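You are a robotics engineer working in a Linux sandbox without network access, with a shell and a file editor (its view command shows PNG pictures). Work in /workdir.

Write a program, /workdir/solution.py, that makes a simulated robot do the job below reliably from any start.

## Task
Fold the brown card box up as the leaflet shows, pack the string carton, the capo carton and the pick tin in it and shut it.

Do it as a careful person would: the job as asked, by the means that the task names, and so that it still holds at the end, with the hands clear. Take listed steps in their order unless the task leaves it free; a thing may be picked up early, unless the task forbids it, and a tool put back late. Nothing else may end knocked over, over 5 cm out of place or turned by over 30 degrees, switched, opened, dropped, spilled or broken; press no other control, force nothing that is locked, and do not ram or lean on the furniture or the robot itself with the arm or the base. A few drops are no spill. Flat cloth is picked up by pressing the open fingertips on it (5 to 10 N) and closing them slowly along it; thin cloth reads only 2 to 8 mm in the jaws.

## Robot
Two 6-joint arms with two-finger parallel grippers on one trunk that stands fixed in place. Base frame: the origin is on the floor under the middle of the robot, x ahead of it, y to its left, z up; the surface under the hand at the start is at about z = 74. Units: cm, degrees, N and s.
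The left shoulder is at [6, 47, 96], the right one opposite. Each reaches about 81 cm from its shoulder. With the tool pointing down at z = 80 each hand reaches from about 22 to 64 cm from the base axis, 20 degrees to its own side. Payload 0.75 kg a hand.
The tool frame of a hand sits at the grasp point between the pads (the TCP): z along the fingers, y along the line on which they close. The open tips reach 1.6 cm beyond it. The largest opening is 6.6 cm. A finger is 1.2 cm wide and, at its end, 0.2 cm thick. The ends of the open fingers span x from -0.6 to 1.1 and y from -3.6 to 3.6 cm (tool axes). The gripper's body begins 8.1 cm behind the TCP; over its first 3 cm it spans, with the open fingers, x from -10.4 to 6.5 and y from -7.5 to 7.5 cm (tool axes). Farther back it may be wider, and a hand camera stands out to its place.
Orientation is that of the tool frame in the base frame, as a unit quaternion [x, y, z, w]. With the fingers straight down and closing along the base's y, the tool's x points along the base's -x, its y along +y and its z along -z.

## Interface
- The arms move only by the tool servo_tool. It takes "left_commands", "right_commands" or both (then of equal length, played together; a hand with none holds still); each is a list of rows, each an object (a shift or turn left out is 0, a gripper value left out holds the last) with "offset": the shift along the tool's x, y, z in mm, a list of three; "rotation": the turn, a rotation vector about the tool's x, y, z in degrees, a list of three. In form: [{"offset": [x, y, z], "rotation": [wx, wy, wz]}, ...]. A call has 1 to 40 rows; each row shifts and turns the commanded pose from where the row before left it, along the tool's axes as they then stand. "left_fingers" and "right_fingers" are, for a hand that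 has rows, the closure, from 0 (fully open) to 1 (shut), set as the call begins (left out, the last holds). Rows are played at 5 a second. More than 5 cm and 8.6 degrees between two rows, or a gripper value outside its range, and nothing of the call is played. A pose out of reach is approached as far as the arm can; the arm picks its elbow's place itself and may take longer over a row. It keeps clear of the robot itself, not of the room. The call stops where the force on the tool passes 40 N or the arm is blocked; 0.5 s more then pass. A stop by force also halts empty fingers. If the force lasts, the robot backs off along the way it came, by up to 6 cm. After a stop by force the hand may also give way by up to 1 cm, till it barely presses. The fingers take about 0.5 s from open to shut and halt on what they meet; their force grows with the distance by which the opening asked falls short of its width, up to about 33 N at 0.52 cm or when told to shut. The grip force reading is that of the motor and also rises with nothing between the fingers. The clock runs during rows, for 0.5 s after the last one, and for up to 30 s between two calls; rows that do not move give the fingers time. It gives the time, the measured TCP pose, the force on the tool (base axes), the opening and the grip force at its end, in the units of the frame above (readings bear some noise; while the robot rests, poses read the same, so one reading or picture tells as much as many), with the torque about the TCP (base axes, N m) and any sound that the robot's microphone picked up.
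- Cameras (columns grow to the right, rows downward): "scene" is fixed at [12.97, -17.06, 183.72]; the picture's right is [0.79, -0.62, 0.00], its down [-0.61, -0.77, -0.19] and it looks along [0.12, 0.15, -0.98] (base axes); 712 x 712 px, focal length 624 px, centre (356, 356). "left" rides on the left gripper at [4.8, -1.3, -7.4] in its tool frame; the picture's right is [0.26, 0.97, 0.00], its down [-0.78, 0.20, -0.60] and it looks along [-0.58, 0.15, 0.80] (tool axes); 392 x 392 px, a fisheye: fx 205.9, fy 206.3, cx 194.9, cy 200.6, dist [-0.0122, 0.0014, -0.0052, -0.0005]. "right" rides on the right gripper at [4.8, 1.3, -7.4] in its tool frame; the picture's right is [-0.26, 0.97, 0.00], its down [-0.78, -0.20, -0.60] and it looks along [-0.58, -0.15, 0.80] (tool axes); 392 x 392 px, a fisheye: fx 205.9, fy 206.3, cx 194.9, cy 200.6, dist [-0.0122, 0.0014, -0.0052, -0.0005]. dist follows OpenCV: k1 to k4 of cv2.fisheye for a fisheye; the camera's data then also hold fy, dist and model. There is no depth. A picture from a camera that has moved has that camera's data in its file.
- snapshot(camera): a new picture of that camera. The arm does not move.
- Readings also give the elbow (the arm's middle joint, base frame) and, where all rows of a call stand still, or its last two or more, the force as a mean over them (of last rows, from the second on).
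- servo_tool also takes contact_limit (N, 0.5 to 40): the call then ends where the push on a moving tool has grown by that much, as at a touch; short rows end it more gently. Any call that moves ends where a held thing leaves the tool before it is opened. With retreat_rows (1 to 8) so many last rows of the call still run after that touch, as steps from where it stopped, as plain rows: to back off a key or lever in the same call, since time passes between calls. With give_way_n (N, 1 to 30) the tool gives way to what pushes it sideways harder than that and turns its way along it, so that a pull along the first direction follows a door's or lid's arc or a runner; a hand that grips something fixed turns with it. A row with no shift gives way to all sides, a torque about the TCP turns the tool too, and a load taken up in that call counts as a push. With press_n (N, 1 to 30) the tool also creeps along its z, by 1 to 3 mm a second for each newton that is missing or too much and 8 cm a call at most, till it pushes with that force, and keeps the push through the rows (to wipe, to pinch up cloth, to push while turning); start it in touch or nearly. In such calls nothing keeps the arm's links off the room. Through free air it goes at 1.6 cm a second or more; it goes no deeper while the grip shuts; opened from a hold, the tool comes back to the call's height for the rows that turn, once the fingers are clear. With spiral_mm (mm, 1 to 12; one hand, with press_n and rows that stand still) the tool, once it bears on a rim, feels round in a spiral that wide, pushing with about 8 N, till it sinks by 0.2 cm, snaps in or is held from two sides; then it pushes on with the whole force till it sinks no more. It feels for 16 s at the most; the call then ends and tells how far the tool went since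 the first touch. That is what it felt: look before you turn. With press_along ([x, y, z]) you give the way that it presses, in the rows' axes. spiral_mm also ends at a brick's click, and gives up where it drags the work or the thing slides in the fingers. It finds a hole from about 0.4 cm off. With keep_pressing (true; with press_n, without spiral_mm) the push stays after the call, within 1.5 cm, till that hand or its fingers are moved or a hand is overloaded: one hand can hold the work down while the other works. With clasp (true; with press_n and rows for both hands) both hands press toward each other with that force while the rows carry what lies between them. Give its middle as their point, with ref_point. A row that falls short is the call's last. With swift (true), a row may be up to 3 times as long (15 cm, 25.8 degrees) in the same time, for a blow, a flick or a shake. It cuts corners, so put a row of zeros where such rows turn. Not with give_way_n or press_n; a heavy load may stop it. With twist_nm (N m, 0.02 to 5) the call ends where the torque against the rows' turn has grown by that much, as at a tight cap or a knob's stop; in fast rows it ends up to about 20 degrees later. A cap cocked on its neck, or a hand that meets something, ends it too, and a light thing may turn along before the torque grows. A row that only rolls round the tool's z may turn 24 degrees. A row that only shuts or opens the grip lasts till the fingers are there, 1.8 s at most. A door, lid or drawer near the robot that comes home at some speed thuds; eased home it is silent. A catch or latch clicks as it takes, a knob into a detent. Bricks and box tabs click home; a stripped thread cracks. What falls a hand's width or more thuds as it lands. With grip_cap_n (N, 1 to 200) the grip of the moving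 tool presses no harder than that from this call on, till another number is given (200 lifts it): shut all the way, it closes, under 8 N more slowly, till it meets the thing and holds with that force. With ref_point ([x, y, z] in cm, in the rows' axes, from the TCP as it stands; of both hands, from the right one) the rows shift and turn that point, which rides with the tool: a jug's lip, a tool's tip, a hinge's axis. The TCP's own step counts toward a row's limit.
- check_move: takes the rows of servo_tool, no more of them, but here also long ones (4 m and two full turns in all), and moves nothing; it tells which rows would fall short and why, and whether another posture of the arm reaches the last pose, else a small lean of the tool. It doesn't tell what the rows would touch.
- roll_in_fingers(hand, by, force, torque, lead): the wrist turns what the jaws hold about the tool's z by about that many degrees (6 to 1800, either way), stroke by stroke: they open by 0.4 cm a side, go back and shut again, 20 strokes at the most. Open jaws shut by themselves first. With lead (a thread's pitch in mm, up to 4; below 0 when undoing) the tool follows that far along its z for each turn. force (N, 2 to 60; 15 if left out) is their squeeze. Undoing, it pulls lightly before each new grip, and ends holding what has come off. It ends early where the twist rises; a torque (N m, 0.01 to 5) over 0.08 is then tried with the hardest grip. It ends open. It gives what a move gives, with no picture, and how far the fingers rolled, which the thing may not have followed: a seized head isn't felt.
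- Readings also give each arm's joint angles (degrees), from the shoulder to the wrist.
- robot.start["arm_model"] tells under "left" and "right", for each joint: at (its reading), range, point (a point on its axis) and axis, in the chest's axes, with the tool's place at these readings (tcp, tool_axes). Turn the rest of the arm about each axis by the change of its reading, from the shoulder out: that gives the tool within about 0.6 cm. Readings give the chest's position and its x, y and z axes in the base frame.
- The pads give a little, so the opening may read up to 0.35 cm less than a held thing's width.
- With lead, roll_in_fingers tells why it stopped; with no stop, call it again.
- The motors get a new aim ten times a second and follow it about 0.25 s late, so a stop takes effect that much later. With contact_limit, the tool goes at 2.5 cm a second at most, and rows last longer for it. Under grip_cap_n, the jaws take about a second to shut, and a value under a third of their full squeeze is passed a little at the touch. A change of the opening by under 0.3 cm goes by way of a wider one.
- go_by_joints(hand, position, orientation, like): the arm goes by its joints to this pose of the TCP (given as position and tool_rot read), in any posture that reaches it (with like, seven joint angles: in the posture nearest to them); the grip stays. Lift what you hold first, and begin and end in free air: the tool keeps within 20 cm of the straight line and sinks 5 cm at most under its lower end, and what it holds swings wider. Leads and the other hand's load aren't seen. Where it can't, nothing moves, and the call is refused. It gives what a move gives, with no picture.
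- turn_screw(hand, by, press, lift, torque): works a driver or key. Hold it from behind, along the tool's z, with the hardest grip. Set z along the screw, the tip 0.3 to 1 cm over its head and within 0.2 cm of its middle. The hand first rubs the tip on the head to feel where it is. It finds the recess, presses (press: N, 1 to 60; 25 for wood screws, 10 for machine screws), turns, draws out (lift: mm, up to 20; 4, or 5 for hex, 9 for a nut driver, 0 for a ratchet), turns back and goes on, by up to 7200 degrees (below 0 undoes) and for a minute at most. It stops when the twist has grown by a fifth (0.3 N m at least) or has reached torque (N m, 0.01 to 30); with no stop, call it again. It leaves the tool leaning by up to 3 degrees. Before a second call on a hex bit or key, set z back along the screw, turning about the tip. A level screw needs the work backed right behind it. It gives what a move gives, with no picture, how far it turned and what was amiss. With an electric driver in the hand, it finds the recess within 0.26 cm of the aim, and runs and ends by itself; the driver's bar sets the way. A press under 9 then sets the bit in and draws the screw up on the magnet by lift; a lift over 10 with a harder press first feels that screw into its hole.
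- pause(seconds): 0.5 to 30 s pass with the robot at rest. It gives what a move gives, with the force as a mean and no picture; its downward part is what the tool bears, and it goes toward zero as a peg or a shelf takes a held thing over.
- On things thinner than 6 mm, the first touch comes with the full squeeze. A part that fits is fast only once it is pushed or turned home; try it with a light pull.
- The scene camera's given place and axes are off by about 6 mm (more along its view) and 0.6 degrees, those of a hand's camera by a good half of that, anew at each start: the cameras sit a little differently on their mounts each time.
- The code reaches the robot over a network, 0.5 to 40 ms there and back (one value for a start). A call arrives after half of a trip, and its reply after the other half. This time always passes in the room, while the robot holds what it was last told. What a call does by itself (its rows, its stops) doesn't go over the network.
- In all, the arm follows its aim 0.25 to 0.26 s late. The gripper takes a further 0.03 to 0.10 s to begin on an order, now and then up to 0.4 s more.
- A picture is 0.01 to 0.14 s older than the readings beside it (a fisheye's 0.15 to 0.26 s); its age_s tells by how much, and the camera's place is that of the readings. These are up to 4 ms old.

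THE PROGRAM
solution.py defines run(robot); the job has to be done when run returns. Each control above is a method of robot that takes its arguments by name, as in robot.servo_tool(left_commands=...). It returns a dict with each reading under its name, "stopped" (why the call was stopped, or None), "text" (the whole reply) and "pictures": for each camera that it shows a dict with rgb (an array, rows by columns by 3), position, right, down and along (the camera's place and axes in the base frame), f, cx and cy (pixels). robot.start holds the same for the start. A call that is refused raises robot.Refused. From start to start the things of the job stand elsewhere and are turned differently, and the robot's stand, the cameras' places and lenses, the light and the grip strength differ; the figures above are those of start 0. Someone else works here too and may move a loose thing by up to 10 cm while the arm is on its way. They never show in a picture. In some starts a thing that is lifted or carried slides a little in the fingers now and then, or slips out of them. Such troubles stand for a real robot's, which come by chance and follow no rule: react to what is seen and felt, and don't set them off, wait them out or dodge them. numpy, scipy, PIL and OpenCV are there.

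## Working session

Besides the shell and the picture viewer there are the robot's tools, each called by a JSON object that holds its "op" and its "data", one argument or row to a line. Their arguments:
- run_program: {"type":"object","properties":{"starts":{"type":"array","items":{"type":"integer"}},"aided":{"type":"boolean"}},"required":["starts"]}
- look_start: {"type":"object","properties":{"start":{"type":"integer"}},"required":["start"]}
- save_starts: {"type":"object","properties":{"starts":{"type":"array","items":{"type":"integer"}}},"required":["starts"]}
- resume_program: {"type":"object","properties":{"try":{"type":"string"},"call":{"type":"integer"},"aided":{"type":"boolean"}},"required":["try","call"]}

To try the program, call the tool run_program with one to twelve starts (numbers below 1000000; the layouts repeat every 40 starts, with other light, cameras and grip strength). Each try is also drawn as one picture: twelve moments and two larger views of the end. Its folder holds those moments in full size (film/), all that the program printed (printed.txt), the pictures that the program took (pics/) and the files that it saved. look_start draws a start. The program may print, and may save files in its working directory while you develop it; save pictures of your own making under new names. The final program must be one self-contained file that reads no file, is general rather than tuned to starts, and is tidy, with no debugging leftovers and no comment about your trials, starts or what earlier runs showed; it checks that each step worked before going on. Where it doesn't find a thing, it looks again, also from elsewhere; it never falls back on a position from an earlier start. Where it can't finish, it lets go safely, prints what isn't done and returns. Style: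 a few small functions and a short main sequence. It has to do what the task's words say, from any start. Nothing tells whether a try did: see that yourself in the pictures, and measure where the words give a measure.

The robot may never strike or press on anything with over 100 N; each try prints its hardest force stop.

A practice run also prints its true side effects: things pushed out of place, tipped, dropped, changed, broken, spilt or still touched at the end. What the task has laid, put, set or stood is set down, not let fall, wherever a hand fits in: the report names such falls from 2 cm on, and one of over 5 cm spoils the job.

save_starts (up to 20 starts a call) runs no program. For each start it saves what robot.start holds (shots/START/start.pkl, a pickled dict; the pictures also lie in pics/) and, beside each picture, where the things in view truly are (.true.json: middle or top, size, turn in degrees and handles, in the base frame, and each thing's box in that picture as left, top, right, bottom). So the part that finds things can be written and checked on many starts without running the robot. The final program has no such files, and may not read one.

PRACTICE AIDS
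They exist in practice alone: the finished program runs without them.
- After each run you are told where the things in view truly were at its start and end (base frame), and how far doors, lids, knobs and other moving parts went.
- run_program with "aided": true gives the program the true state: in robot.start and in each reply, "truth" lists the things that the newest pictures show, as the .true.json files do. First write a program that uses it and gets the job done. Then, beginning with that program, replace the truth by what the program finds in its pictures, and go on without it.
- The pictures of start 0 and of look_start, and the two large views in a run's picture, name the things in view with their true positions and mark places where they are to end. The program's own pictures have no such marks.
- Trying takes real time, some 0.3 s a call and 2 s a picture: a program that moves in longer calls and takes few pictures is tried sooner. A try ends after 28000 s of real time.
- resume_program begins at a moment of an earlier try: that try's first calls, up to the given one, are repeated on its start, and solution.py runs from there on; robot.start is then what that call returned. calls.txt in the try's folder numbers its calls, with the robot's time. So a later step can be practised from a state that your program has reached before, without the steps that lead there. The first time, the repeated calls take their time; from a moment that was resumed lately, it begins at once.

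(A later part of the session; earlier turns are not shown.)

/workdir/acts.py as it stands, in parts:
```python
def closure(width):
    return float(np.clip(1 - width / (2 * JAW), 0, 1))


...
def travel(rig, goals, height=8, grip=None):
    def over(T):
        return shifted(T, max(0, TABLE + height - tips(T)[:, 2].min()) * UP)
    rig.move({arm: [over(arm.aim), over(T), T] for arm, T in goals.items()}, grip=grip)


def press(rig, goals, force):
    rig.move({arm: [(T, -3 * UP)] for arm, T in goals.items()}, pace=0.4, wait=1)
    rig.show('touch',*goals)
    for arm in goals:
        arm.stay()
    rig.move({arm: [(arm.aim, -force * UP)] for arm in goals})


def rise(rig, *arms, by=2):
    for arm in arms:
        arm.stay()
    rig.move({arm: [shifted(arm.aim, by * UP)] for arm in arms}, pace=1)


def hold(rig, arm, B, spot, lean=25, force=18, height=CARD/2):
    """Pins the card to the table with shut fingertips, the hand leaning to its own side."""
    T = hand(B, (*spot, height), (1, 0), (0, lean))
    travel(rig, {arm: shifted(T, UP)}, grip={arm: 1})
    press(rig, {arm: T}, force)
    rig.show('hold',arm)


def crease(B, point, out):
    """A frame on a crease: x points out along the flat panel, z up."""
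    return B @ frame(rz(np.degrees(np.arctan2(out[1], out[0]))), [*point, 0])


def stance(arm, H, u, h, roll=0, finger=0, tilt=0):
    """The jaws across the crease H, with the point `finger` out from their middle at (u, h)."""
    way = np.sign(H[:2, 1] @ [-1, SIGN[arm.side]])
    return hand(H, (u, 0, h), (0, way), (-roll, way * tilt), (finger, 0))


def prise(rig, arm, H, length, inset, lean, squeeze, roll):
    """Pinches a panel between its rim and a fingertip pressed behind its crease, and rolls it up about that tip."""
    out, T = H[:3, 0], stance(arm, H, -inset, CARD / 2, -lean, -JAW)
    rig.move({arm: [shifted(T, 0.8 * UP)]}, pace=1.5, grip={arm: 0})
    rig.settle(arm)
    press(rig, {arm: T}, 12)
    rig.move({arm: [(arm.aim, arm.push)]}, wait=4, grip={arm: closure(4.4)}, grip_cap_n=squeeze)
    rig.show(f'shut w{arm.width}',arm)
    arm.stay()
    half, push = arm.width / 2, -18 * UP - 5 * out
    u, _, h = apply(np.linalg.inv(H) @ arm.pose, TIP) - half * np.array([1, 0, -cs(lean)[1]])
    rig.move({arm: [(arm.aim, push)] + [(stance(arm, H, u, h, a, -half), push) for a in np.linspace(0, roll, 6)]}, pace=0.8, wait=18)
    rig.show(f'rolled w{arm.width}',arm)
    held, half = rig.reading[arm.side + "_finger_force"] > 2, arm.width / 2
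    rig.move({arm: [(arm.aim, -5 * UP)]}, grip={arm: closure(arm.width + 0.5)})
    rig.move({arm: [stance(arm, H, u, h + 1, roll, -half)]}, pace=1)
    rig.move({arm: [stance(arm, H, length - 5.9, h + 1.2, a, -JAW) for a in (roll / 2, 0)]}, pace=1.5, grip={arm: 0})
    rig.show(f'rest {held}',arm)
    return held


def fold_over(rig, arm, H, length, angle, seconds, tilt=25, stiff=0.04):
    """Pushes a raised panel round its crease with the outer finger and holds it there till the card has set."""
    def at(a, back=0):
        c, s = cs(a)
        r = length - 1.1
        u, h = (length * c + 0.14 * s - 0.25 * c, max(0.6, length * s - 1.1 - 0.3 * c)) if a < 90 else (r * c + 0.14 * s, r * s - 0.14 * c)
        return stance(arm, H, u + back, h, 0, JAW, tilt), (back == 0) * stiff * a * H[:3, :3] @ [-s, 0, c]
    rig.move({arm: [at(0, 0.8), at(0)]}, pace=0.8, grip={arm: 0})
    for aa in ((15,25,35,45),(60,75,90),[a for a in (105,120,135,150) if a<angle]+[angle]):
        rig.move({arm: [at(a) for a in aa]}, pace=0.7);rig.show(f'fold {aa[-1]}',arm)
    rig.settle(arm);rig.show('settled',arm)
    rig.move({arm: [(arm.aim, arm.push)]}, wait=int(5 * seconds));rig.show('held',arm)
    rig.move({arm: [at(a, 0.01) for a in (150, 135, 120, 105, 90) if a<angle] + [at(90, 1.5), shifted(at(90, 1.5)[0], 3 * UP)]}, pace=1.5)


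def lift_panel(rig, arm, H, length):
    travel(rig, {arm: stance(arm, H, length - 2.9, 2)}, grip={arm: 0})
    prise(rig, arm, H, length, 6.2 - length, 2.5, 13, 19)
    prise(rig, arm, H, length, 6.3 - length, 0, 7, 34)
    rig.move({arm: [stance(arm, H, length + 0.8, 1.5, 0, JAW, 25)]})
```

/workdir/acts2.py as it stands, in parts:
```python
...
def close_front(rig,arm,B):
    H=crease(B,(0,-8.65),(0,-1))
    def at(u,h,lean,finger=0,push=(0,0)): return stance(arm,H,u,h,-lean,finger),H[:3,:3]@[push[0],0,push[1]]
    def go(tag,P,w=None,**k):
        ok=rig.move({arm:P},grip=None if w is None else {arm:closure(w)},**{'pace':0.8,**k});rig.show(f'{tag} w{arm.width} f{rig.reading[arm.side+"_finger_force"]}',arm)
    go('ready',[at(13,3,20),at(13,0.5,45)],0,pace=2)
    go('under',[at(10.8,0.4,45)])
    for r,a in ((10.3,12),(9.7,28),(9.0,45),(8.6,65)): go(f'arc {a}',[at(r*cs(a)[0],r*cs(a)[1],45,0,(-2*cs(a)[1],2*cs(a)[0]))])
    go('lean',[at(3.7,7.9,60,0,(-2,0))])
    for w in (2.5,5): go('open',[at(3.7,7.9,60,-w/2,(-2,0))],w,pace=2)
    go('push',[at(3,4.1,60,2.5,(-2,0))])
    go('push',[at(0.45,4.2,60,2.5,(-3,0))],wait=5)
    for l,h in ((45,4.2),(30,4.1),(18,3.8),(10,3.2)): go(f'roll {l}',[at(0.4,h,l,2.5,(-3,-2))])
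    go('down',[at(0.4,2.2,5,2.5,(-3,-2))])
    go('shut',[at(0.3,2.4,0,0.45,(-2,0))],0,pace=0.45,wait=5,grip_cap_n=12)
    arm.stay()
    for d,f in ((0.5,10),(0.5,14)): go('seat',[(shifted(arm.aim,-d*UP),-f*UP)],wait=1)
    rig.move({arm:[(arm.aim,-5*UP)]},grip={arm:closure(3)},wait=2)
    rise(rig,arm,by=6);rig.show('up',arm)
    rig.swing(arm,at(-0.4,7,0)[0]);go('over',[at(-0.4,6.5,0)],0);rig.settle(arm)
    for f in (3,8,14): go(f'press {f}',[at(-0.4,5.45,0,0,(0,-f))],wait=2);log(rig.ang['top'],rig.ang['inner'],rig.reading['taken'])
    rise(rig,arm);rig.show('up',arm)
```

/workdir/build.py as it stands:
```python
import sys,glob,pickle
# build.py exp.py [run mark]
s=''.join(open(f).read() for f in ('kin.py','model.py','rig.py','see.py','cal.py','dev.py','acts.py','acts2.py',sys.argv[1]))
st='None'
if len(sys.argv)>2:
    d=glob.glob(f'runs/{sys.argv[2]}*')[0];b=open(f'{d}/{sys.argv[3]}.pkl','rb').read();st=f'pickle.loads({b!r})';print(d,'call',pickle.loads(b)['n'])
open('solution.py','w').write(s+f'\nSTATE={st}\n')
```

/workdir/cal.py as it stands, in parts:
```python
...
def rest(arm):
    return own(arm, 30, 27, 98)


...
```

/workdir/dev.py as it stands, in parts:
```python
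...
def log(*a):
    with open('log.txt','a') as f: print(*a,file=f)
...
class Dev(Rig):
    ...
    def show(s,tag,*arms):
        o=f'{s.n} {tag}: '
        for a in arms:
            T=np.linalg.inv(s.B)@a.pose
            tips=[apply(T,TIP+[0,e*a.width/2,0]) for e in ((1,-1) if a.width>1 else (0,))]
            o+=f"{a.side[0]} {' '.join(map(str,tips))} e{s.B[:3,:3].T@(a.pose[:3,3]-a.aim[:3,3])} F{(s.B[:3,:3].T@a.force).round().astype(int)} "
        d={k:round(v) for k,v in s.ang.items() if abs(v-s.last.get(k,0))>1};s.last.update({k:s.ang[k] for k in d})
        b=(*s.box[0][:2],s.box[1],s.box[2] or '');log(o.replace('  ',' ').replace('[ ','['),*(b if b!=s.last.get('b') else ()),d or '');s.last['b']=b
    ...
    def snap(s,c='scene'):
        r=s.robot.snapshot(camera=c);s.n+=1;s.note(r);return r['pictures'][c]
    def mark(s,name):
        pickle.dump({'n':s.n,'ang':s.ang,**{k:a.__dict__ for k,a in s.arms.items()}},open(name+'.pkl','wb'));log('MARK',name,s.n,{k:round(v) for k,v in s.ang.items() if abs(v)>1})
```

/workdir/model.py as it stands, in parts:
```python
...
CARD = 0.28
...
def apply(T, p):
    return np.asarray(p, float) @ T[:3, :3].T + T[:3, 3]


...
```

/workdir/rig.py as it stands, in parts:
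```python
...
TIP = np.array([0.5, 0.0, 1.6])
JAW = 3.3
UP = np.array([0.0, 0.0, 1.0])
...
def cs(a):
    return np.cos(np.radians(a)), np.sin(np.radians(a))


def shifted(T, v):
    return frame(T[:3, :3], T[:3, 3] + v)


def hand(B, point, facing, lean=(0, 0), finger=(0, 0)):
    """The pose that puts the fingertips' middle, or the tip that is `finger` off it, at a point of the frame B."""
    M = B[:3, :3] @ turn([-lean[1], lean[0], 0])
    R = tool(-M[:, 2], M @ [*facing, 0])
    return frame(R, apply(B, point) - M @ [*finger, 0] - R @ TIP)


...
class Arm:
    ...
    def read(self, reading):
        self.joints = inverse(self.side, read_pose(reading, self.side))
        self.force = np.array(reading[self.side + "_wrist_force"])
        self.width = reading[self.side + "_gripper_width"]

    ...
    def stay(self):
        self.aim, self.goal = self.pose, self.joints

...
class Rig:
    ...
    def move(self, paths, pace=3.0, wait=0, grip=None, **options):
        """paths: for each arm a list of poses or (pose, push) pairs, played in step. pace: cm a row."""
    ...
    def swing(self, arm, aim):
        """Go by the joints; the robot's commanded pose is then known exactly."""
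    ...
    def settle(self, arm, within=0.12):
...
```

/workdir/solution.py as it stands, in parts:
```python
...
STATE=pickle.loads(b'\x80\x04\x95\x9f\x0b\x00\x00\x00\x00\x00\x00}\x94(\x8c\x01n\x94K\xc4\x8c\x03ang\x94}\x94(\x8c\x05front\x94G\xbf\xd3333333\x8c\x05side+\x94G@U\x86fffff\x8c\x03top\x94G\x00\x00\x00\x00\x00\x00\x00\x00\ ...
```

```bash
cd /workdir && python3 - <<'E'
s=open('acts.py').read()
a,b=s.index('def prise('),s.index('def fold_over')
s=s[:a]+'''def prise(rig, arm, H, length, inset=0.15, lean=2.5, squeeze=14, roll=38, down=18, back=5):
    """Pinches a panel between its rim and a fingertip pressed on its crease, and rolls it up about that tip."""
    half = min(JAW, (length + inset + 0.7) / 2)
    out, T = H[:3, 0], stance(arm, H, -inset, CARD / 2, -lean, -half)
    rig.move({arm: [shifted(T, 0.8 * UP)]}, pace=1.5, grip={arm: closure(2 * half)}, grip_cap_n=squeeze)
    rig.settle(arm)
    press(rig, {arm: T}, 12)
    rig.move({arm: [(arm.aim, arm.push)]}, wait=4, grip={arm: closure(length - 1)})
    rig.show(f'shut w{arm.width}',arm)
    arm.stay()
    half, push = arm.width / 2, -down * UP - back * out
    u, _, h = apply(np.linalg.inv(H) @ arm.pose, TIP) - half * np.array([1, 0, -cs(lean)[1]])
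    rig.move({arm: [(arm.aim, push)] + [(stance(arm, H, u, h, a, -half), push) for a in np.linspace(0, roll, 6)]}, pace=0.8, wait=15)
    rig.show(f'rolled w{arm.width}',arm)
    held, half = rig.reading[arm.side + "_finger_force"] > 2, arm.width / 2
    rig.move({arm: [(arm.aim, -5 * UP)]}, grip={arm: closure(arm.width + 0.5)})
    rig.move({arm: [stance(arm, H, u - 0.3, h + 1, roll, -half)]}, pace=1)
    rig.move({arm: [stance(arm, H, length - 5.9, h + 1.2, a, -JAW) for a in (roll / 2, 0)]}, pace=1.5, grip={arm: 0})
    rig.show(f'rest {held}',arm)
    return held


'''+s[b:]
s=s.replace("    rig.show('touch',*goals)\n","")
open('acts.py','w').write(s)
E
cat > e21.py <<'E'
def run(robot):
    g=Dev(robot,STATE);L,R=g.L,g.R;g.snap()
    for arm,name,hinge,out,Ln,ins in ((L,'side-',(-9.65,-5),(-1,0),5.35,0.3),(L,'inner',(0,-14.62),(0,-1),5.25,0.0),(R,'wing-',(-9.2,24),(-1,0),4.58,0.0),(R,'flap',(0,30.26),(0,1),4.49,0.45)):
        g.swing(arm,stance(arm,crease(g.B,hinge,out),Ln-2.9,5));g.snap()
        log('==',name,ins)
        prise(g,arm,crease(g.B,hinge,out),Ln,ins)
        travel(g,{arm:rest(arm)})
E
python3 build.py e21.py 021 cal
```

```text
runs/021_start32 call 53
```

{"op": "resume_program", "data": {
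  "try": "021_start32",
  "call": 53,
  "aided": true
}}

```text
start 32: the program ran to its end; ended at 212 s after 53 calls; force stops 0; side effects: none; picture: runs/036_start32/film.png
truly, at the start (base frame, cm): brown card box middle [35.5, 6.3, 74.1], turned 168.0 degrees; string carton middle [36.6, -40.9, 74.8], turned -72.0 degrees; brown card box inside top [35.5, 6.1, 74.3], turned 168.0 degrees; capo carton middle [50.9, -27.3, 74.8], turned -43.0 degrees; pick tin middle [30.6, 34.7, 74.8], turned -61.0 degrees; brown card box front wall middle [37.8, 17.4, 74.1], turned to -0.0 degrees (shut 90.0, open 0.0); brown card box right side middle [23.5, 8.8, 74.1], turned to 0.0 degrees (shut 90.0, open 0.0); brown card box wall top middle [38.4, 20.3, 74.1], turned to -0.0 degrees (shut 90.0, open 0.0); brown card box right front ear middle [25.8, 19.8, 74.1], turned to -0.0 degrees (shut 90.0, open 0.0); brown card box back wall middle [33.2, -4.8, 74.1], turned to -0.0 degrees (shut 90.0, open 0.0); brown card box left side middle [47.6, 3.8, 74.1], turned to 0.0 degrees (shut 90.0, open 0.0); brown card box inner wall middle [39.0, 23.2, 74.1], turned to -0.0 degrees (shut 90.0, open 0.0); brown card box lid middle [31.0, -15.4, 74.1], turned to 0.0 degrees (shut 90.0, open 0.0); brown card box left front ear middle [49.8, 14.8, 74.1], turned to -0.0 degrees (shut 90.0, open 0.0); brown card box right lid wing middle [19.9, -13.5, 74.1], turned to 0.0 degrees (shut 90.0, open 0.0); brown card box right back ear middle [21.2, -2.3, 74.1], turned to 0.0 degrees (shut 90.0, open 0.0)
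truly, at the end (base frame, cm): brown card box middle [36.0, 6.2, 74.2], turned 167.0 degrees; string carton middle [36.6, -40.9, 74.8], turned -72.0 degrees; brown card box inside top [36.0, 6.0, 74.3], turned 167.0 degrees; capo carton middle [50.9, -27.3, 74.8], turned -43.0 degrees; pick tin middle [30.6, 34.7, 74.8], turned -61.0 degrees; brown card box lid flap middle [28.7, -25.3, 74.9], turned to 18.7 degrees (shut 90.0, open 0.0); brown card box right front ear middle [26.6, 19.9, 74.2], turned to -0.0 degrees (shut 90.0, open 0.0); brown card box inner wall middle [39.9, 22.9, 74.9], turned to 16.3 degrees (shut 90.0, open 0.0); brown card box lid middle [31.0, -15.4, 74.1], turned to -0.0 degrees (shut 90.0, open 0.0); brown card box wall top middle [39.2, 20.1, 74.2], turned to -0.4 degrees (shut 90.0, open 0.0); brown card box left lid wing middle [41.8, -18.2, 74.8], turned to 18.1 degrees (shut 90.0, open 0.0); brown card box front wall middle [38.6, 17.2, 74.2], turned to -0.1 degrees (shut 90.0, open 0.0); brown card box right lid wing middle [20.0, -13.2, 74.2], turned to 0.1 degrees (shut 90.0, open 0.0); brown card box right side middle [24.0, 9.0, 74.2], turned to 0.0 degrees (shut 90.0, open 0.0); brown card box back wall middle [33.5, -4.8, 74.1], turned to 0.0 degrees (shut 90.0, open 0.0); brown card box left front ear middle [50.5, 14.4, 74.5], turned to 0.0 degrees (shut 90.0, open 0.0)
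truly, parts that move: brown card box front wall turns from 90 (shut) to 0 (open) degrees: -0 at the start, -0.4 to 0.1 on the way, -0.1 at the end; brown card box right side turns from 90 (shut) to 0 (open) degrees: 0 at the start, 0 to 0 on the way, 0 at the end; brown card box wall top turns from 90 (shut) to 0 (open) degrees: -0 at the start, -0.7 to 2.7 on the way, -0.4 at the end; brown card box right front ear turns from 90 (shut) to 0 (open) degrees: -0 at the start, -0 to -0 on the way, -0 at the end; brown card box back wall turns from 90 (shut) to 0 (open) degrees: -0 at the start, -0.1 to -0 on the way, 0 at the end; brown card box left side turns from 90 (shut) to 0 (open) degrees: 0 at the start, 0 to 7.8 on the way, 7.8 at the end; brown card box inner wall turns from 90 (shut) to 0 (open) degrees: -0 at the start, -0 to 38.3 on the way, 16.3 at the end; brown card box lid turns from 90 (shut) to 0 (open) degrees: 0 at the start, -0.1 to 0.1 on the way, -0 at the end
```

```bash
cd /workdir && ./L
```

```text
== side- 0.3
61 shut w4.97: l [-14.9  -5.11 -0.16] [-9.94 -5.09 0.08] e[-0.23 0.02 -0.02] F[6 -3 16]  35.8 6.2 168.0  
62 rolled w4.15: l [-13.1 -5.1  2.7] [-9.81 -5.05 0.17] e[0.29 0.09 -0.16] F[-1 -2 17]  35.9 6.2 168.0  {'side-': 7}
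65 rest False: l [-15.35 -5.45  1.29] [-8.75 -5.38 1.26] e[-0.13 -0.17 0.01] F[12 -7 2]  35.9 6.1 168.0  
== inner 0.0
73 shut w5.0: l [0.22 -19.87 -0.15] [0.25 -14.88  0.11] e[0.01 0.05 -0. ] F[1 0 17]  36.0 6.4 168.0  
74 rolled w4.87: l [0.21 -18.68  3.16] [0.22 -14.83  0.18] e[0.17 0.08 0.05] F[6 -9 25]  {'top': 3, 'inner': 38}
77 rest True: l [0.05 -20.43  1.2 ] [0.05 -13.84  1.17] e[-0.  -0.07 -0.1 ] F[-7 4 -5]  36.0 6.3 168.0  {'top': 0, 'inner': 16}
== wing- 0.0
87 shut w4.59: r [-9.  24.11 0.08] [-13.58 24.18 -0.18] e[0.25 -0.02 -0.06] F[2 2 19]  36.1 6.2 168.0  
88 rolled w4.18: r [-9.31 24.03 0.24] [-12.61 24.09  2.8 ] e[-0.01 0.03 0.06] F[-4 2 26]  36.1 6.3 167.0  {'wing-': 41}
91 rest True: r [-8.3 24.05 1.24] [-14.86 23.97  1.27] e[-0.12 0.14 0.01] F[4 5 2]  36.0 6.3 167.0  {'wing-': 18}
== flap 0.45
101 shut w4.73: r [-0.09 29.81 0.08] [-0.09 34.53 -0.13] e[-0.08 -0.12 0. ] F[4 3 18]  36.0 6.0 167.0  
102 rolled w4.19: r [-0.1 30.14 0.23] [-0.07 33.43 2.83] e[-0.16 0.11 -0.01] F[1 10 23]  {'flap': 42}
105 rest True: r [-0.14 28.74 1.22] [-0.14 35.31 1.26] e[-0.12 -0.04 -0.04] F[-2 -4 -5]  36.0 6.2 167.0  {'flap': 19}
```

```bash
cd /workdir && python3 - <<'E'
s=open('acts.py').read()
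s=s.replace("inset=0.15, lean=2.5","inset=0.35, lean=2.5").replace("grip={arm: closure(2 * half)}, grip_cap_n=squeeze)","grip={arm: closure(2 * half)}, grip_cap_n=5)")
s=s.replace("    rig.move({arm: [(arm.aim, push)] + [(stance(arm, H, u, h, a, -half), push) for a in np.linspace(0, roll, 6)]}, pace=0.8, wait=15)",
"""    rig.move({arm: [(stance(arm, H, u, h, 0.7 - lean, -half), push)]})
    rig.move({arm: [(stance(arm, H, u, h, a, -half), push) for a in np.linspace(0, roll, 6)]}, pace=0.8, wait=15, grip_cap_n=squeeze)""")
s=s[:s.index('def lift_panel')]+'''def lift_panel(rig, arm, hinge, out, length):
    rig.swing(arm,stance(arm,crease(rig.B,hinge,out),length-2.9,7))
    for _ in range(3):
        rig.snap()
        H=crease(rig.B,hinge,out)
        rig.move({arm:[stance(arm,H,length-2.9,2.5)]},grip={arm:0})
        if prise(rig, arm, H, length): return True
'''
open('acts.py','w').write(s)
E
cat > e22.py <<'E'
def run(robot):
    g=Dev(robot,STATE);L,R=g.L,g.R;g.snap();g.show('start',L,R)
    g.swing(R,R.aim)
    lift_panel(g,L,(0,-14.62),(0,-1),5.25)
    H=crease(g.B,(0,-14.62),(0,-1))
    g.move({L:[stance(L,H,6,3,-20)]});g.snap();g.show('off',L)
    hold(g,R,g.B,(0,4.5),lean=28);g.snap()
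    g.mark('lifted')
    if g.ang['inner']>8:
        close_front(g,L,g.B);g.snap()
    rise(g,R);g.swing(R,rest(R));g.swing(L,hand(g.B,(0,0,12),(1,0)));g.snap()
    g.mark('front')
E
python3 build.py e22.py 031 ears
```

```text
runs/031_start32 call 196
```

{"op": "resume_program", "data": {
  "try": "031_start32",
  "call": 196,
  "aided": true
}}

```text
start 32: the program crashed; ended at 464 s after 46 calls; force stops 0; side effects: order box is still touched; order box inner is still touched; picture: runs/037_start32/film.png
truly, at the start (base frame, cm): brown card box middle [35.5, 6.3, 74.1], turned 168.0 degrees; string carton middle [36.6, -40.9, 74.8], turned -72.0 degrees; brown card box inside top [35.5, 6.1, 74.3], turned 168.0 degrees; capo carton middle [50.9, -27.3, 74.8], turned -43.0 degrees; pick tin middle [30.6, 34.7, 74.8], turned -61.0 degrees; brown card box front wall middle [37.8, 17.4, 74.1], turned to -0.0 degrees (shut 90.0, open 0.0); brown card box right side middle [23.5, 8.8, 74.1], turned to 0.0 degrees (shut 90.0, open 0.0); brown card box wall top middle [38.4, 20.3, 74.1], turned to -0.0 degrees (shut 90.0, open 0.0); brown card box right front ear middle [25.8, 19.8, 74.1], turned to -0.0 degrees (shut 90.0, open 0.0); brown card box back wall middle [33.2, -4.8, 74.1], turned to -0.0 degrees (shut 90.0, open 0.0); brown card box left side middle [47.6, 3.8, 74.1], turned to 0.0 degrees (shut 90.0, open 0.0); brown card box inner wall middle [39.0, 23.2, 74.1], turned to -0.0 degrees (shut 90.0, open 0.0); brown card box lid middle [31.0, -15.4, 74.1], turned to 0.0 degrees (shut 90.0, open 0.0); brown card box left front ear middle [49.8, 14.8, 74.1], turned to -0.0 degrees (shut 90.0, open 0.0); brown card box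 right lid wing middle [19.9, -13.5, 74.1], turned to 0.0 degrees (shut 90.0, open 0.0); brown card box right back ear middle [21.2, -2.3, 74.1], turned to 0.0 degrees (shut 90.0, open 0.0)
truly, at the end (base frame, cm): brown card box middle [38.4, 3.4, 74.1], turned 168.0 degrees; string carton middle [36.6, -40.9, 74.8], turned -72.0 degrees; brown card box inside top [38.4, 3.3, 74.3], turned 168.0 degrees; capo carton middle [50.9, -27.3, 74.8], turned -43.0 degrees; pick tin middle [30.6, 34.7, 74.8], turned -61.0 degrees; brown card box inner wall middle [40.3, 12.7, 79.3], turned to 74.1 degrees (shut 90.0, open 0.0); brown card box wall top middle [40.9, 15.3, 78.5], turned to 46.7 degrees (shut 90.0, open 0.0); brown card box front wall middle [40.5, 13.6, 76.2], turned to 49.3 degrees (shut 90.0, open 0.0); brown card box back wall middle [36.1, -7.6, 74.2], turned to 0.3 degrees (shut 90.0, open 0.0); brown card box left back ear middle [43.4, -6.1, 76.8], turned to 89.8 degrees (shut 90.0, open 0.0); brown card box left front ear middle [46.7, 10.2, 76.9], turned to 90.0 degrees (shut 90.0, open 0.0); brown card box right back ear middle [30.1, -3.3, 76.8], turned to 90.0 degrees (shut 90.0, open 0.0); brown card box right front ear middle [33.5, 13.0, 76.8], turned to 88.8 degrees (shut 90.0, open 0.0); brown card box left side middle [47.9, 1.5, 76.8], turned to 89.0 degrees (shut 90.0, open 0.0); brown card box right side middle [28.9, 5.4, 76.8], turned to 89.2 degrees (shut 90.0, open 0.0); brown card box lid middle [33.9, -18.2, 74.2], turned to -0.4 degrees (shut 90.0, open 0.0)
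truly, parts that move: brown card box front wall turns from 90 (shut) to 0 (open) degrees: -0 at the start, -0.3 to 90.7 on the way, 49.3 at the end; brown card box right side turns from 90 (shut) to 0 (open) degrees: 0 at the start, 0 to 89.2 on the way, 89.2 at the end; brown card box wall top turns from 90 (shut) to 0 (open) degrees: -0 at the start, -0 to 71.4 on the way, 46.7 at the end; brown card box right front ear turns from 90 (shut) to 0 (open) degrees: -0 at the start, -0 to 95.3 on the way, 88.8 at the end; brown card box back wall turns from 90 (shut) to 0 (open) degrees: -0 at the start, -0 to 0.3 on the way, 0.3 at the end; brown card box left side turns from 90 (shut) to 0 (open) degrees: 0 at the start, 0 to 89 on the way, 89 at the end; brown card box inner wall turns from 90 (shut) to 0 (open) degrees: -0 at the start, -0 to 108.7 on the way, 74.1 at the end; brown card box lid turns from 90 (shut) to 0 (open) degrees: 0 at the start, -0.4 to 0 on the way, -0.4 at the end
Traceback (most recent call last):
  File "solution.py", line 655, in run
    close_front(g,L,g.B);g.snap()
    ~~~~~~~~~~~^^^^^^^^^
  File "solution.py", line 644, in close_front
    for f in (3,8,14): go(f'press {f}',[at(-0.4,5.45,0,0,(0,-f))],wait=2);log(rig.ang['top'],rig.ang['inner'],rig.reading['taken'])
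                                                                                                              ~~~~~~~~~~~^^^^^^^^^
KeyError: 'taken'
```

```bash
cd /workdir && ./L
```

```text
197 start: l [0.1 -17.14  1.94] e[0.11 -0.13 -0.2 ] F[1 0 -4] r [-0.35 26.42 11.81] [-0.87 28.89 11.8 ] e[-0.11 -0.14 -0.05] F[-4 -5 -2]  38.3 3.3 168.0  {'side+': 86, 'fear+': 88, 'side-': 86, 'fear-': 88, 'bear+': 90, 
205 shut w6.23: l [0.1 -20.54 -0.18] [0.09 -14.31  0.09] e[-0.01 -0.03 -0.03] F[1 0 20]  
207 rolled w5.32: l [0.07 -18.52  3.39] [0.06 -14.32  0.13] e[0.06 0.34 -0.24] F[4 -7 22]  {'top': 8, 'inner': 36}
210 rest True: l [-0.03 -20.81  1.24] [-0.04 -14.2  1.2 ] e[-0.07 -0.03 -0.06] F[-8 4 -4]  38.3 3.1 168.0  {'top': 1, 'inner': 14}
212 off: l [-0.28 -23.79  1.92] [-0.26 -17.57  4.16] e[-0.16 -0.06 0.05] F[-8 2 -4]  
215 hold: r [0.07 4.5 0.11] e[-0.04 -0.12 -0.05] F[4 12 27]  38.3 3.3 168.0  
MARK lifted 216 {'side+': 86, 'fear+': 88, 'side-': 86, 'inner': 14, 'fear-': 88, 'bear+': 90, 'bear-': 90}
217 ready w1.06 f0.0: l [0.03 -22.22  0.14] [0.03 -21.48  0.89] e[0.02 -0.2  0.01] F[5 0 4]  
218 under w0.0 f7.4: l [0.01 -19.54  0.2 ] e[-0.09 -0.11 -0.2 ] F[5 -1 4]  38.4 3.3 168.0  
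219 arc 12 w0.0 f7.7: l [-0.01 -19.1  1.92] e[-0.12 -0.4 -0.22] F[-4 -2 -6]  {'front': 5, 'top': 4, 'inner': 20}
220 arc 28 w0.0 f7.6: l [-0.04 -17.67  4.52] e[-0.14 -0.48 -0.02] F[-7 -1 -6]  {'front': 14, 'top': 9, 'inner': 28}
221 arc 45 w0.0 f7.1: l [-0.17 -15.72  6.26] e[-0.27 -0.73 -0.09] F[2 -4 -5]  {'front': 24, 'top': 13, 'inner': 35}
222 arc 65 w0.0 f7.1: l [-0.06 -12.6  7.74] e[-0.15 -0.34 -0.04] F[-1 -2 -5]  {'front': 54, 'top': 8, 'inner': 26}
223 lean w0.0 f8.1: l [0.03 -12.35  7.9 ] e[-0.07 -0.11 0.01] F[0 -1 4]  38.4 3.4 168.0  {'front': 57, 'top': 7, 'inner': 24}
224 open w2.52 f0.0: l [0.02 -13.28  5.84] [0.03 -12.03  8.03] e[-0.07 0.2  0.12] F[-2 -1 4]  {'front': 60}
225 open w4.98 f0.2: l [0.03 -14.55  3.76] [0.03 -12.05  8.07] e[-0.06 0.19 0.18] F[4 -2 4]  {'top': 6, 'inner': 23}
226 push w4.99 f0.0: l [-0.07 -11.5  4.22] [-0.07 -9.  8.54] e[-0.22 0.03 0.12] F[3 -3 -2]  {'front': 80}
227 push w4.96 f0.1: l [-0.11 -9.31 4.02] [-0.13 -6.82 8.31] e[-0.23 -0.33 -0.2 ] F[5 -6 3]  {'front': 90, 'top': 10, 'fear+': 90, 'inner': 28, 'fear-': 90}
228 roll 45 w4.96 f0.0: l [-0.21 -9.23 4.15] [-0.26 -5.73 7.66] e[-0.35 -0.32 -0.07] F[1 -4 -3]  {'top': 23, 'fear+': 95, 'inner': 36, 'fear-': 95}
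229 roll 30 w4.97 f0.2: l [-0.23 -8.92 4.23] [-0.28 -4.63 6.73] e[-0.35 -0.02 0.13] F[0 -4 1]  {'top': 41}
230 roll 18 w5.04 f0.1: l [-0.19 -8.94 3.91] [-0.25 -4.16 5.51] e[-0.32 -0.01 0.13] F[5 -6 5]  {'top': 58}
231 roll 10 w5.05 f0.9: l [-0.2 -8.91 3.39] [-0.26 -3.95 4.31] e[-0.33 0.02 0.21] F[7 -10  7]  {'top': 66, 'inner': 42}
232 down w5.11 f1.3: l [-0.21 -8.93 2.59] [-0.27 -3.84 3.09] e[-0.34 0.04 0.42] F[6 -7 7]  {'top': 64, 'inner': 57}
233 shut w1.28 f6.8: l [-0.04 -8.93 2.65] [-0.05 -7.65 2.65] e[-0.16 0.1  0.25] F[-2 -1 -1]  {'side+': 88, 'top': 71, 'fear+': 91, 'side-': 88, 'inner': 101, 'fear-': 91}
234 seat w1.25 f12.9: l [-0.05 -8.92 2.35] [-0.07 -7.67 2.35] e[-0.02 -0.  0.2 ] F[5 -5 17]  {'inner': 102}
235 seat w0.85 f11.0: l [0.13 -8.51 0.75] e[0.2 -0.2 -0.91] F[-3 1 10]  {'inner': 109}
237 up: l [0.46 -9.77 6.66] [0.43 -6.8  6.62] e[0.04 0.07 0.07] F[1 -1 -4]  {'front': 63, 'top': 41, 'fear+': 88, 'inner': 62, 'fear-': 89}
239 over w0.0 f6.9: l [0.09 -8.  6.3 ] e[0.  0.14 -0.2 ] F[-2 1 3]  {'front': 50, 'top': 44, 'inner': 68}
242 press 3 w0.0 f6.7: l [0.09 -7.98 5.53] e[0.01 0.14 0.08] F[-2 2 8]  {'side+': 89, 'top': 47, 'inner': 74, 'fear-': 90}
```

```bash
cd /workdir && python3 - <<'E'
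s=open('acts2.py').read()
s=s.replace("H=crease(B,(0,-8.65),(0,-1))","H=crease(B,(4.5,-8.65),(0,-1))")
s=s[:s.index("    go('shut',[at(0.3")]+'''    go('shut',[at(0.3,1.8,0,0.45,(-2,0))],0,pace=0.45,wait=8,grip_cap_n=20)
    go('ease',[at(0.3,1.8,0,0.5,(0,-2))],1.15,wait=3)
    R=rig.R;rise(rig,R,by=6);rig.snap();rig.mark('clamped')
    B=rig.B
    def top(u,h,f=0,g=0): return hand(B,(-4.5,-8.65+u,h),(1,0),(0,50)),B[:3,:3]@[0,g,-f]
    rig.move({R:[top(6,7.5),top(0.4,6.6)]},pace=1.5);rig.settle(R);rig.show('over',R)
    for u,f,g in ((0.4,3,0),(0.4,8,0),(0.7,10,3),(1.0,10,4)):
        rig.move({R:[top(u,5.5,f,g)]},pace=0.4,wait=2);rig.snap();rig.show(f'press {u} {f}',R);log(rig.ang['top'],rig.ang['inner'])
    rise(rig,R);rig.move({R:[top(8,9)]})
    rig.move({arm:[arm.aim]},grip={arm:closure(3)},wait=3)
    rise(rig,arm,by=6);rig.snap();rig.show('up',arm)
'''
open('acts2.py','w').write(s)
s=open('acts.py').read()
s=s.replace("travel(rig, {arm: shifted(T, UP)}, grip={arm: 1})","travel(rig, {arm: shifted(T, UP)}, grip={arm: 1}); rig.settle(arm)")
open('acts.py','w').write(s)
E
cat > e23.py <<'E'
def run(robot):
    g=Dev(robot,STATE);L,R=g.L,g.R;g.snap();g.show('start',L,R)
    g.move({L:[L.aim]},grip={L:1},grip_cap_n=20,wait=3)
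    close_front(g,L,g.B);g.snap()
    g.swing(R,rest(R));g.swing(L,hand(g.B,(0,0,12),(1,0)));g.snap()
    g.mark('front')
E
python3 build.py e23.py 037 lifted
```

```text
runs/037_start32 call 216
```

{"op": "resume_program", "data": {
  "try": "037_start32",
  "call": 216,
  "aided": true
}}

```text
start 32: the program ran to its end; ended at 478 s after 40 calls; force stops 0; side effects: none; picture: runs/038_start32/film.png
truly, at the start (base frame, cm): brown card box middle [35.5, 6.3, 74.1], turned 168.0 degrees; string carton middle [36.6, -40.9, 74.8], turned -72.0 degrees; brown card box inside top [35.5, 6.1, 74.3], turned 168.0 degrees; capo carton middle [50.9, -27.3, 74.8], turned -43.0 degrees; pick tin middle [30.6, 34.7, 74.8], turned -61.0 degrees; brown card box front wall middle [37.8, 17.4, 74.1], turned to -0.0 degrees (shut 90.0, open 0.0); brown card box right side middle [23.5, 8.8, 74.1], turned to 0.0 degrees (shut 90.0, open 0.0); brown card box wall top middle [38.4, 20.3, 74.1], turned to -0.0 degrees (shut 90.0, open 0.0); brown card box right front ear middle [25.8, 19.8, 74.1], turned to -0.0 degrees (shut 90.0, open 0.0); brown card box back wall middle [33.2, -4.8, 74.1], turned to -0.0 degrees (shut 90.0, open 0.0); brown card box left side middle [47.6, 3.8, 74.1], turned to 0.0 degrees (shut 90.0, open 0.0); brown card box inner wall middle [39.0, 23.2, 74.1], turned to -0.0 degrees (shut 90.0, open 0.0); brown card box lid middle [31.0, -15.4, 74.1], turned to 0.0 degrees (shut 90.0, open 0.0); brown card box left front ear middle [49.8, 14.8, 74.1], turned to -0.0 degrees (shut 90.0, open 0.0); brown card box right lid wing middle [19.9, -13.5, 74.1], turned to 0.0 degrees (shut 90.0, open 0.0); brown card box right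 back ear middle [21.2, -2.3, 74.1], turned to 0.0 degrees (shut 90.0, open 0.0)
truly, at the end (base frame, cm): brown card box middle [38.4, 2.7, 74.1], turned 168.0 degrees; string carton middle [36.6, -40.9, 74.8], turned -72.0 degrees; brown card box inside top [38.4, 2.6, 74.3], turned 168.0 degrees; capo carton middle [51.0, -27.4, 74.8], turned -43.0 degrees; pick tin middle [30.6, 34.7, 74.8], turned -61.0 degrees; brown card box inner wall middle [40.4, 12.1, 80.1], turned to 65.9 degrees (shut 90.0, open 0.0); brown card box left side middle [48.0, 0.8, 76.8], turned to 87.6 degrees (shut 90.0, open 0.0); brown card box wall top middle [40.8, 14.4, 78.7], turned to 36.6 degrees (shut 90.0, open 0.0); brown card box left front ear middle [46.8, 9.6, 76.9], turned to 88.3 degrees (shut 90.0, open 0.0); brown card box left back ear middle [43.4, -6.8, 76.9], turned to 89.2 degrees (shut 90.0, open 0.0); brown card box right side middle [28.9, 4.7, 76.8], turned to 88.9 degrees (shut 90.0, open 0.0); brown card box front wall middle [40.5, 12.8, 76.2], turned to 51.7 degrees (shut 90.0, open 0.0); brown card box right back ear middle [30.1, -4.1, 76.9], turned to 89.4 degrees (shut 90.0, open 0.0); brown card box right front ear middle [33.5, 12.3, 76.9], turned to 87.9 degrees (shut 90.0, open 0.0); brown card box back wall middle [36.2, -8.4, 74.2], turned to 0.0 degrees (shut 90.0, open 0.0); brown card box lid flap middle [31.9, -29.1, 74.2], turned to 0.3 degrees (shut 90.0, open 0.0)
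truly, parts that move: brown card box front wall turns from 90 (shut) to 0 (open) degrees: -0 at the start, -0.3 to 90.7 on the way, 51.7 at the end; brown card box right side turns from 90 (shut) to 0 (open) degrees: 0 at the start, 0 to 88.9 on the way, 88.9 at the end; brown card box wall top turns from 90 (shut) to 0 (open) degrees: -0 at the start, -0 to 69 on the way, 36.6 at the end; brown card box right front ear turns from 90 (shut) to 0 (open) degrees: -0 at the start, -0 to 94.8 on the way, 87.9 at the end; brown card box back wall turns from 90 (shut) to 0 (open) degrees: -0 at the start, -1.9 to 3.2 on the way, 0 at the end; brown card box left side turns from 90 (shut) to 0 (open) degrees: 0 at the start, 0 to 88.6 on the way, 87.6 at the end; brown card box inner wall turns from 90 (shut) to 0 (open) degrees: -0 at the start, -0 to 113.3 on the way, 65.9 at the end; brown card box lid turns from 90 (shut) to 0 (open) degrees: 0 at the start, -0.7 to 3.3 on the way, 3.3 at the end
```

```bash
cd /workdir && ./L | tail -n +10
```

```text
227 open w5.05 f0.1: l [4.43 -14.65  3.51] [4.45 -12.13  7.89] e[-0.07 0.21 -0.03] F[5 -2 4]  {'inner': 24}
228 push w4.98 f0.1: l [4.45 -11.67  4.02] [4.46 -9.16 8.32] e[-0.15 -0.04 -0.08] F[1 -3 -4]  38.5 3.4 168.0  {'front': 80, 'top': 5}
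229 push w4.98 f0.1: l [4.44 -9.19 4.07] [4.41 -6.68 8.37] e[-0.17 -0.11 -0.14] F[6 -6 4]  {'front': 90, 'top': 10, 'fear+': 90, 'inner': 30, 'fear-': 90}
230 roll 45 w4.98 f0.0: l [4.3 -9.24 4.15] [4.29 -5.72 7.68] e[-0.31 -0.23 -0.05] F[3 -7 -1]  {'top': 22, 'fear+': 93, 'inner': 38, 'fear-': 93}
231 roll 30 w4.99 f0.1: l [4.27 -9.05 4.25] [4.26 -4.74 6.77] e[-0.34 -0.05 0.16] F[0 -4 -1]  {'top': 39}
232 roll 18 w5.02 f0.1: l [4.31 -8.99 3.85] [4.27 -4.23 5.42] e[-0.31 0.03 0.06] F[5 -8 6]  {'top': 56}
233 roll 10 w5.03 f0.2: l [4.32 -8.99 3.43] [4.3 -4.04 4.33] e[-0.28 0.04 0.25] F[5 -8 6]  {'top': 66, 'fear+': 95, 'inner': 41, 'fear-': 95}
234 down w5.07 f1.6: l [4.31 -8.99 2.63] [4.3 -3.94 3.11] e[-0.28 0.05 0.45] F[6 -8 7]  {'inner': 54}
235 shut w0.86 f19.6: l [4.27 -8.52 2.12] e[-0.33 -0.05 0.33] F[1 -5 9]  {'side+': 88, 'top': 69, 'fear+': 90, 'side-': 88, 'inner': 111, 'fear-': 90}
236 ease w1.2 f2.4: l [4.59 -9.03 1.82] [4.58 -7.83 1.82] e[-0.03 -0.  0.02] F[1 -2 4]  {'top': 62, 'inner': 113}
MARK clamped 238 {'front': 90, 'side+': 88, 'top': 62, 'fear+': 90, 'side-': 88, 'inner': 113, 'fear-': 90, 'bear+': 90, 'bear-': 90}
239 over: r [-4.41 -8.19 6.65] e[0.08 0.06 0.06] F[4 10 3]  38.3 3.3 168.0  
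241 press 0.4 3: r [-4.46 -8.39 5.66] e[-0.02 -0.25 0.16] F[5 10 9]  38.5 3.3 168.0 1 {'back': -1}
62.6 112.9
243 press 0.4 8: r [-4.48 -8.38 5.61] e[-0.02 -0.34 0.1 ] F[3 7 14]  38.5 3.4 169.0 1 {'top': 65, 'inner': 111}
65.1 110.7
  ! 244 stopped in row 3 (left hand): the held thing left the tool; the commanded pose is now the measured one
245 press 0.7 10: r [-4.58 -7.04 4.3 ] e[0. 0. 0.] F[2 5 0]  38.5 3.4 168.0  {'top': 63, 'back': 0, 'inner': 112}
62.6 111.9
247 press 1.0 10: r [-4.37 -6.52 3.48] e[0.04 0.89 -1.98] F[-2 -3 -3]  
62.6 111.9
252 up: l [4.67 -8.47 8.07] [4.62 -5.63 8.07] e[-0.2  0.12 0.4 ] F[0 0 -5]  38.9 4.4 168.0 9 {'front': 86, 'top': 47, 'back': 2, 'inner': 93, 'lid': 2}
MARK front 256 {'front': 52, 'side+': 89, 'top': 37, 'fear+': 88, 'side-': 88, 'inner': 66, 'lid': 3, 'fear-': 88, 'bear+': 89, 'bear-': 89}
```

```bash
cd /workdir && python3 - <<'E'
s=open('acts2.py').read()
s=s.replace("H=crease(B,(4.5,-8.65),(0,-1))","H=crease(B,(-5,-8.65),(0,-1))")
s=s[:s.index("    go('ease'")]+'''    arm.stay();go('ease',[(arm.aim,-2*UP)],0,wait=2,grip_cap_n=9)
    R=rig.R;rise(rig,R,by=7);rig.snap();rig.mark('clamped')
    B=rig.B
    def top(u,h,f=0): return hand(B,(7,-8.65+u,h),(0,1),(0,25)),-f*UP
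    rig.move({R:[top(9,9),top(0.45,6.8)]},pace=2);rig.settle(R);rig.show('over',R)
    for f in (3,8,14,20):
        rig.move({R:[top(0.45,5.5,f)]},pace=0.4,wait=2);rig.snap();rig.show(f'press {f}',R);log(rig.ang['top'],rig.ang['inner'])
    rise(rig,R);rig.move({R:[top(12,12)]})
    rig.move({arm:[arm.aim]},grip={arm:closure(3)},wait=3)
    rise(rig,arm,by=6);rig.snap();rig.show('up',arm)
'''
open('acts2.py','w').write(s)
E
python3 build.py e23.py 037 lifted
```

```text
runs/037_start32 call 216
```

{"op": "resume_program", "data": {
  "try": "037_start32",
  "call": 216,
  "aided": true
}}

```text
start 32: the program ran to its end; ended at 480 s after 41 calls; force stops 0; side effects: none; picture: runs/039_start32/film.png
truly, at the start (base frame, cm): brown card box middle [35.5, 6.3, 74.1], turned 168.0 degrees; string carton middle [36.6, -40.9, 74.8], turned -72.0 degrees; brown card box inside top [35.5, 6.1, 74.3], turned 168.0 degrees; capo carton middle [50.9, -27.3, 74.8], turned -43.0 degrees; pick tin middle [30.6, 34.7, 74.8], turned -61.0 degrees; brown card box front wall middle [37.8, 17.4, 74.1], turned to -0.0 degrees (shut 90.0, open 0.0); brown card box right side middle [23.5, 8.8, 74.1], turned to 0.0 degrees (shut 90.0, open 0.0); brown card box wall top middle [38.4, 20.3, 74.1], turned to -0.0 degrees (shut 90.0, open 0.0); brown card box right front ear middle [25.8, 19.8, 74.1], turned to -0.0 degrees (shut 90.0, open 0.0); brown card box back wall middle [33.2, -4.8, 74.1], turned to -0.0 degrees (shut 90.0, open 0.0); brown card box left side middle [47.6, 3.8, 74.1], turned to 0.0 degrees (shut 90.0, open 0.0); brown card box inner wall middle [39.0, 23.2, 74.1], turned to -0.0 degrees (shut 90.0, open 0.0); brown card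 box lid middle [31.0, -15.4, 74.1], turned to 0.0 degrees (shut 90.0, open 0.0); brown card box left front ear middle [49.8, 14.8, 74.1], turned to -0.0 degrees (shut 90.0, open 0.0); brown card box right lid wing middle [19.9, -13.5, 74.1], turned to 0.0 degrees (shut 90.0, open 0.0); brown card box right back ear middle [21.2, -2.3, 74.1], turned to 0.0 degrees (shut 90.0, open 0.0)
truly, at the end (base frame, cm): brown card box middle [38.5, 3.4, 74.2], turned 167.0 degrees; string carton middle [36.6, -40.9, 74.8], turned -72.0 degrees; brown card box inside top [38.5, 3.2, 74.3], turned 167.0 degrees; capo carton middle [50.9, -27.3, 74.8], turned -43.0 degrees; pick tin middle [30.6, 34.7, 74.8], turned -61.0 degrees; brown card box wall top middle [40.4, 11.6, 79.5], turned to 79.6 degrees (shut 90.0, open 0.0); brown card box inner wall middle [40.3, 11.2, 77.0], turned to 99.5 degrees (shut 90.0, open 0.0); brown card box front wall middle [40.4, 11.9, 76.8], turned to 89.6 degrees (shut 90.0, open 0.0); brown card box left side middle [48.0, 1.3, 76.8], turned to 88.8 degrees (shut 90.0, open 0.0); brown card box right side middle [29.1, 5.5, 76.8], turned to 88.8 degrees (shut 90.0, open 0.0); brown card box left back ear middle [43.3, -6.2, 76.9], turned to 89.8 degrees (shut 90.0, open 0.0); brown card box right back ear middle [30.1, -3.2, 76.9], turned to 89.9 degrees (shut 90.0, open 0.0); brown card box left front ear middle [47.0, 10.1, 76.9], turned to 89.6 degrees (shut 90.0, open 0.0); brown card box right front ear middle [33.8, 13.0, 76.9], turned to 89.6 degrees (shut 90.0, open 0.0); brown card box back wall middle [36.1, -7.7, 74.2], turned to -0.1 degrees (shut 90.0, open 0.0); brown card box lid flap middle [31.4, -28.3, 74.2], turned to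 0.0 degrees (shut 90.0, open 0.0)
truly, parts that move: brown card box front wall turns from 90 (shut) to 0 (open) degrees: -0 at the start, -0 to 90.7 on the way, 89.6 at the end; brown card box right side turns from 90 (shut) to 0 (open) degrees: 0 at the start, 0 to 88.8 on the way, 88.8 at the end; brown card box wall top turns from 90 (shut) to 0 (open) degrees: -0 at the start, -0 to 80.6 on the way, 79.6 at the end; brown card box right front ear turns from 90 (shut) to 0 (open) degrees: -0 at the start, -0 to 95.3 on the way, 89.6 at the end; brown card box back wall turns from 90 (shut) to 0 (open) degrees: -0 at the start, -1.7 to 0.2 on the way, -0.1 at the end; brown card box left side turns from 90 (shut) to 0 (open) degrees: 0 at the start, 0 to 88.8 on the way, 88.8 at the end; brown card box inner wall turns from 90 (shut) to 0 (open) degrees: -0 at the start, -0 to 110.4 on the way, 99.5 at the end; brown card box lid turns from 90 (shut) to 0 (open) degrees: 0 at the start, -0.6 to 0.1 on the way, 0.1 at the end
```

```bash
cd /workdir && ./L | tail -n +14
```

```text
231 roll 30 w4.99 f0.0: l [-5.24 -9.27 4.25] [-5.27 -4.97 6.77] e[-0.39 -0.23 0.16] F[6 -6 3]  {'top': 40}
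232 roll 18 w5.0 f0.4: l [-5.12 -8.98 3.91] [-5.17 -4.24 5.49] e[-0.27 0.06 0.12] F[7 -6 4]  {'top': 59, 'inner': 34}
233 roll 10 w5.05 f0.4: l [-5.07 -8.98 3.51] [-5.11 -4.01 4.42] e[-0.22 0.09 0.33] F[8 -7 6]  {'top': 68, 'inner': 38}
234 down w5.06 f1.2: l [-5.09 -8.96 2.69] [-5.13 -3.92 3.19] e[-0.24 0.11 0.53] F[8 -8 8]  {'top': 66, 'inner': 53}
235 shut w0.86 f14.6: l [-5.22 -8.43 2.56] e[-0.49 0.07 0.76] F[1 -4 8]  38.6 3.4 168.0  {'side+': 88, 'top': 70, 'fear+': 90, 'side-': 88, 'inner': 110, 'fear-': 90}
236 ease w0.86 f14.7: l [-5.22 -8.44 2.56] e[-0. 0. 0.] F[2 -1 6]  
MARK clamped 238 {'front': 90, 'side+': 88, 'top': 70, 'fear+': 90, 'side-': 88, 'inner': 110, 'fear-': 90, 'bear+': 90, 'bear-': 90}
240 over: r [6.98 -8.22 6.82] e[-0.02 -0.02 0.02] F[3 14 1]  
242 press 3: r [6.97 -8.18 5.58] e[-0.02 0.02 0.08] F[1 6 9]  38.6 3.4 167.0 1 
70.0 110.1
244 press 8: r [6.9 -8.24 5.51] e[0.  -0.02 0.01] F[2 9 13]  38.5 3.4 167.0 1 {'top': 75, 'back': -1, 'inner': 105}
75.2 105.1
  ! 245 heard: click, click
246 press 14: r [6.89 -8.29 5.45] e[-0.01 -0.06 -0.06] F[0 3 21]  38.5 3.4 167.0 2 {'top': 80, 'inner': 100}
80.2 100.2
248 press 20: r [6.91 -8.28 5.43] e[-0.  -0.06 -0.07] F[1 12 24]  38.5 3.4 167.0 1 
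80.6 99.8
  ! 249 right hand out of reach, approached as far as the arm can: row 6 (row 6: the arm would meet the other arm; short by 1.2 cm and 1.0 degrees)
253 up: l [-5.14 -9.96 8.2 ] [-5.2 -6.97 8.22] e[-0.08 0.01 -0.07] F[-2 0 -5]  38.5 3.4 167.0  {'back': 0}
MARK front 257 {'front': 90, 'side+': 89, 'top': 80, 'fear+': 90, 'side-': 89, 'inner': 100, 'fear-': 90, 'bear+': 90, 'bear-': 90}
```

```bash
cd /workdir
python3 - <<'E'
s=open('acts.py').read()
s=s.replace("tilt=25, stiff=0.04):","tilt=25, stiff=0.04, roll=0):").replace("stance(arm, H, u + back, h, 0, JAW, tilt)","stance(arm, H, u + back, h, roll, JAW, tilt)")
s=s.replace("    rig.settle(arm);rig.show('settled',arm)\n","")
open('acts.py','w').write(s)
E
cat > e24.py <<'E'
def run(robot):
    g=Dev(robot,STATE);L,R=g.L,g.R;g.snap();g.show('start',L,R)
    g.swing(L,rest(L))
    P=[((-9.2,25.5),(-1,0),4.58,25,0,138),((9.2,25.5),(1,0),4.58,25,0,138),((0,30.26),(0,1),4.49,0,-15,162)]
    for h,o,Ln,*_ in P:
        lift_panel(g,R,h,o,Ln);rise(g,R,by=4)
    g.swing(R,hand(g.B,(0,30,10),(1,0),(0,20)))
    hold(g,L,g.B,(0,16),lean=-38);g.snap();g.mark('wlift')
    for h,o,Ln,tilt,roll,a in P:
        H=crease(g.B,h,o)
        travel(g,{R:stance(R,H,Ln+0.8,1.5,roll,JAW,tilt)},grip={R:0});g.snap()
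        fold_over(g,R,crease(g.B,h,o),Ln,a,5,tilt,0.045,roll);g.snap();g.show('done',R)
    rise(g,L);travel(g,{L:rest(L)},height=10);g.swing(R,rest(R));g.swing(L,rest(L));g.snap()
    g.mark('wings')
E
python3 build.py e24.py 039 front
```

```text
runs/039_start32 call 257
```

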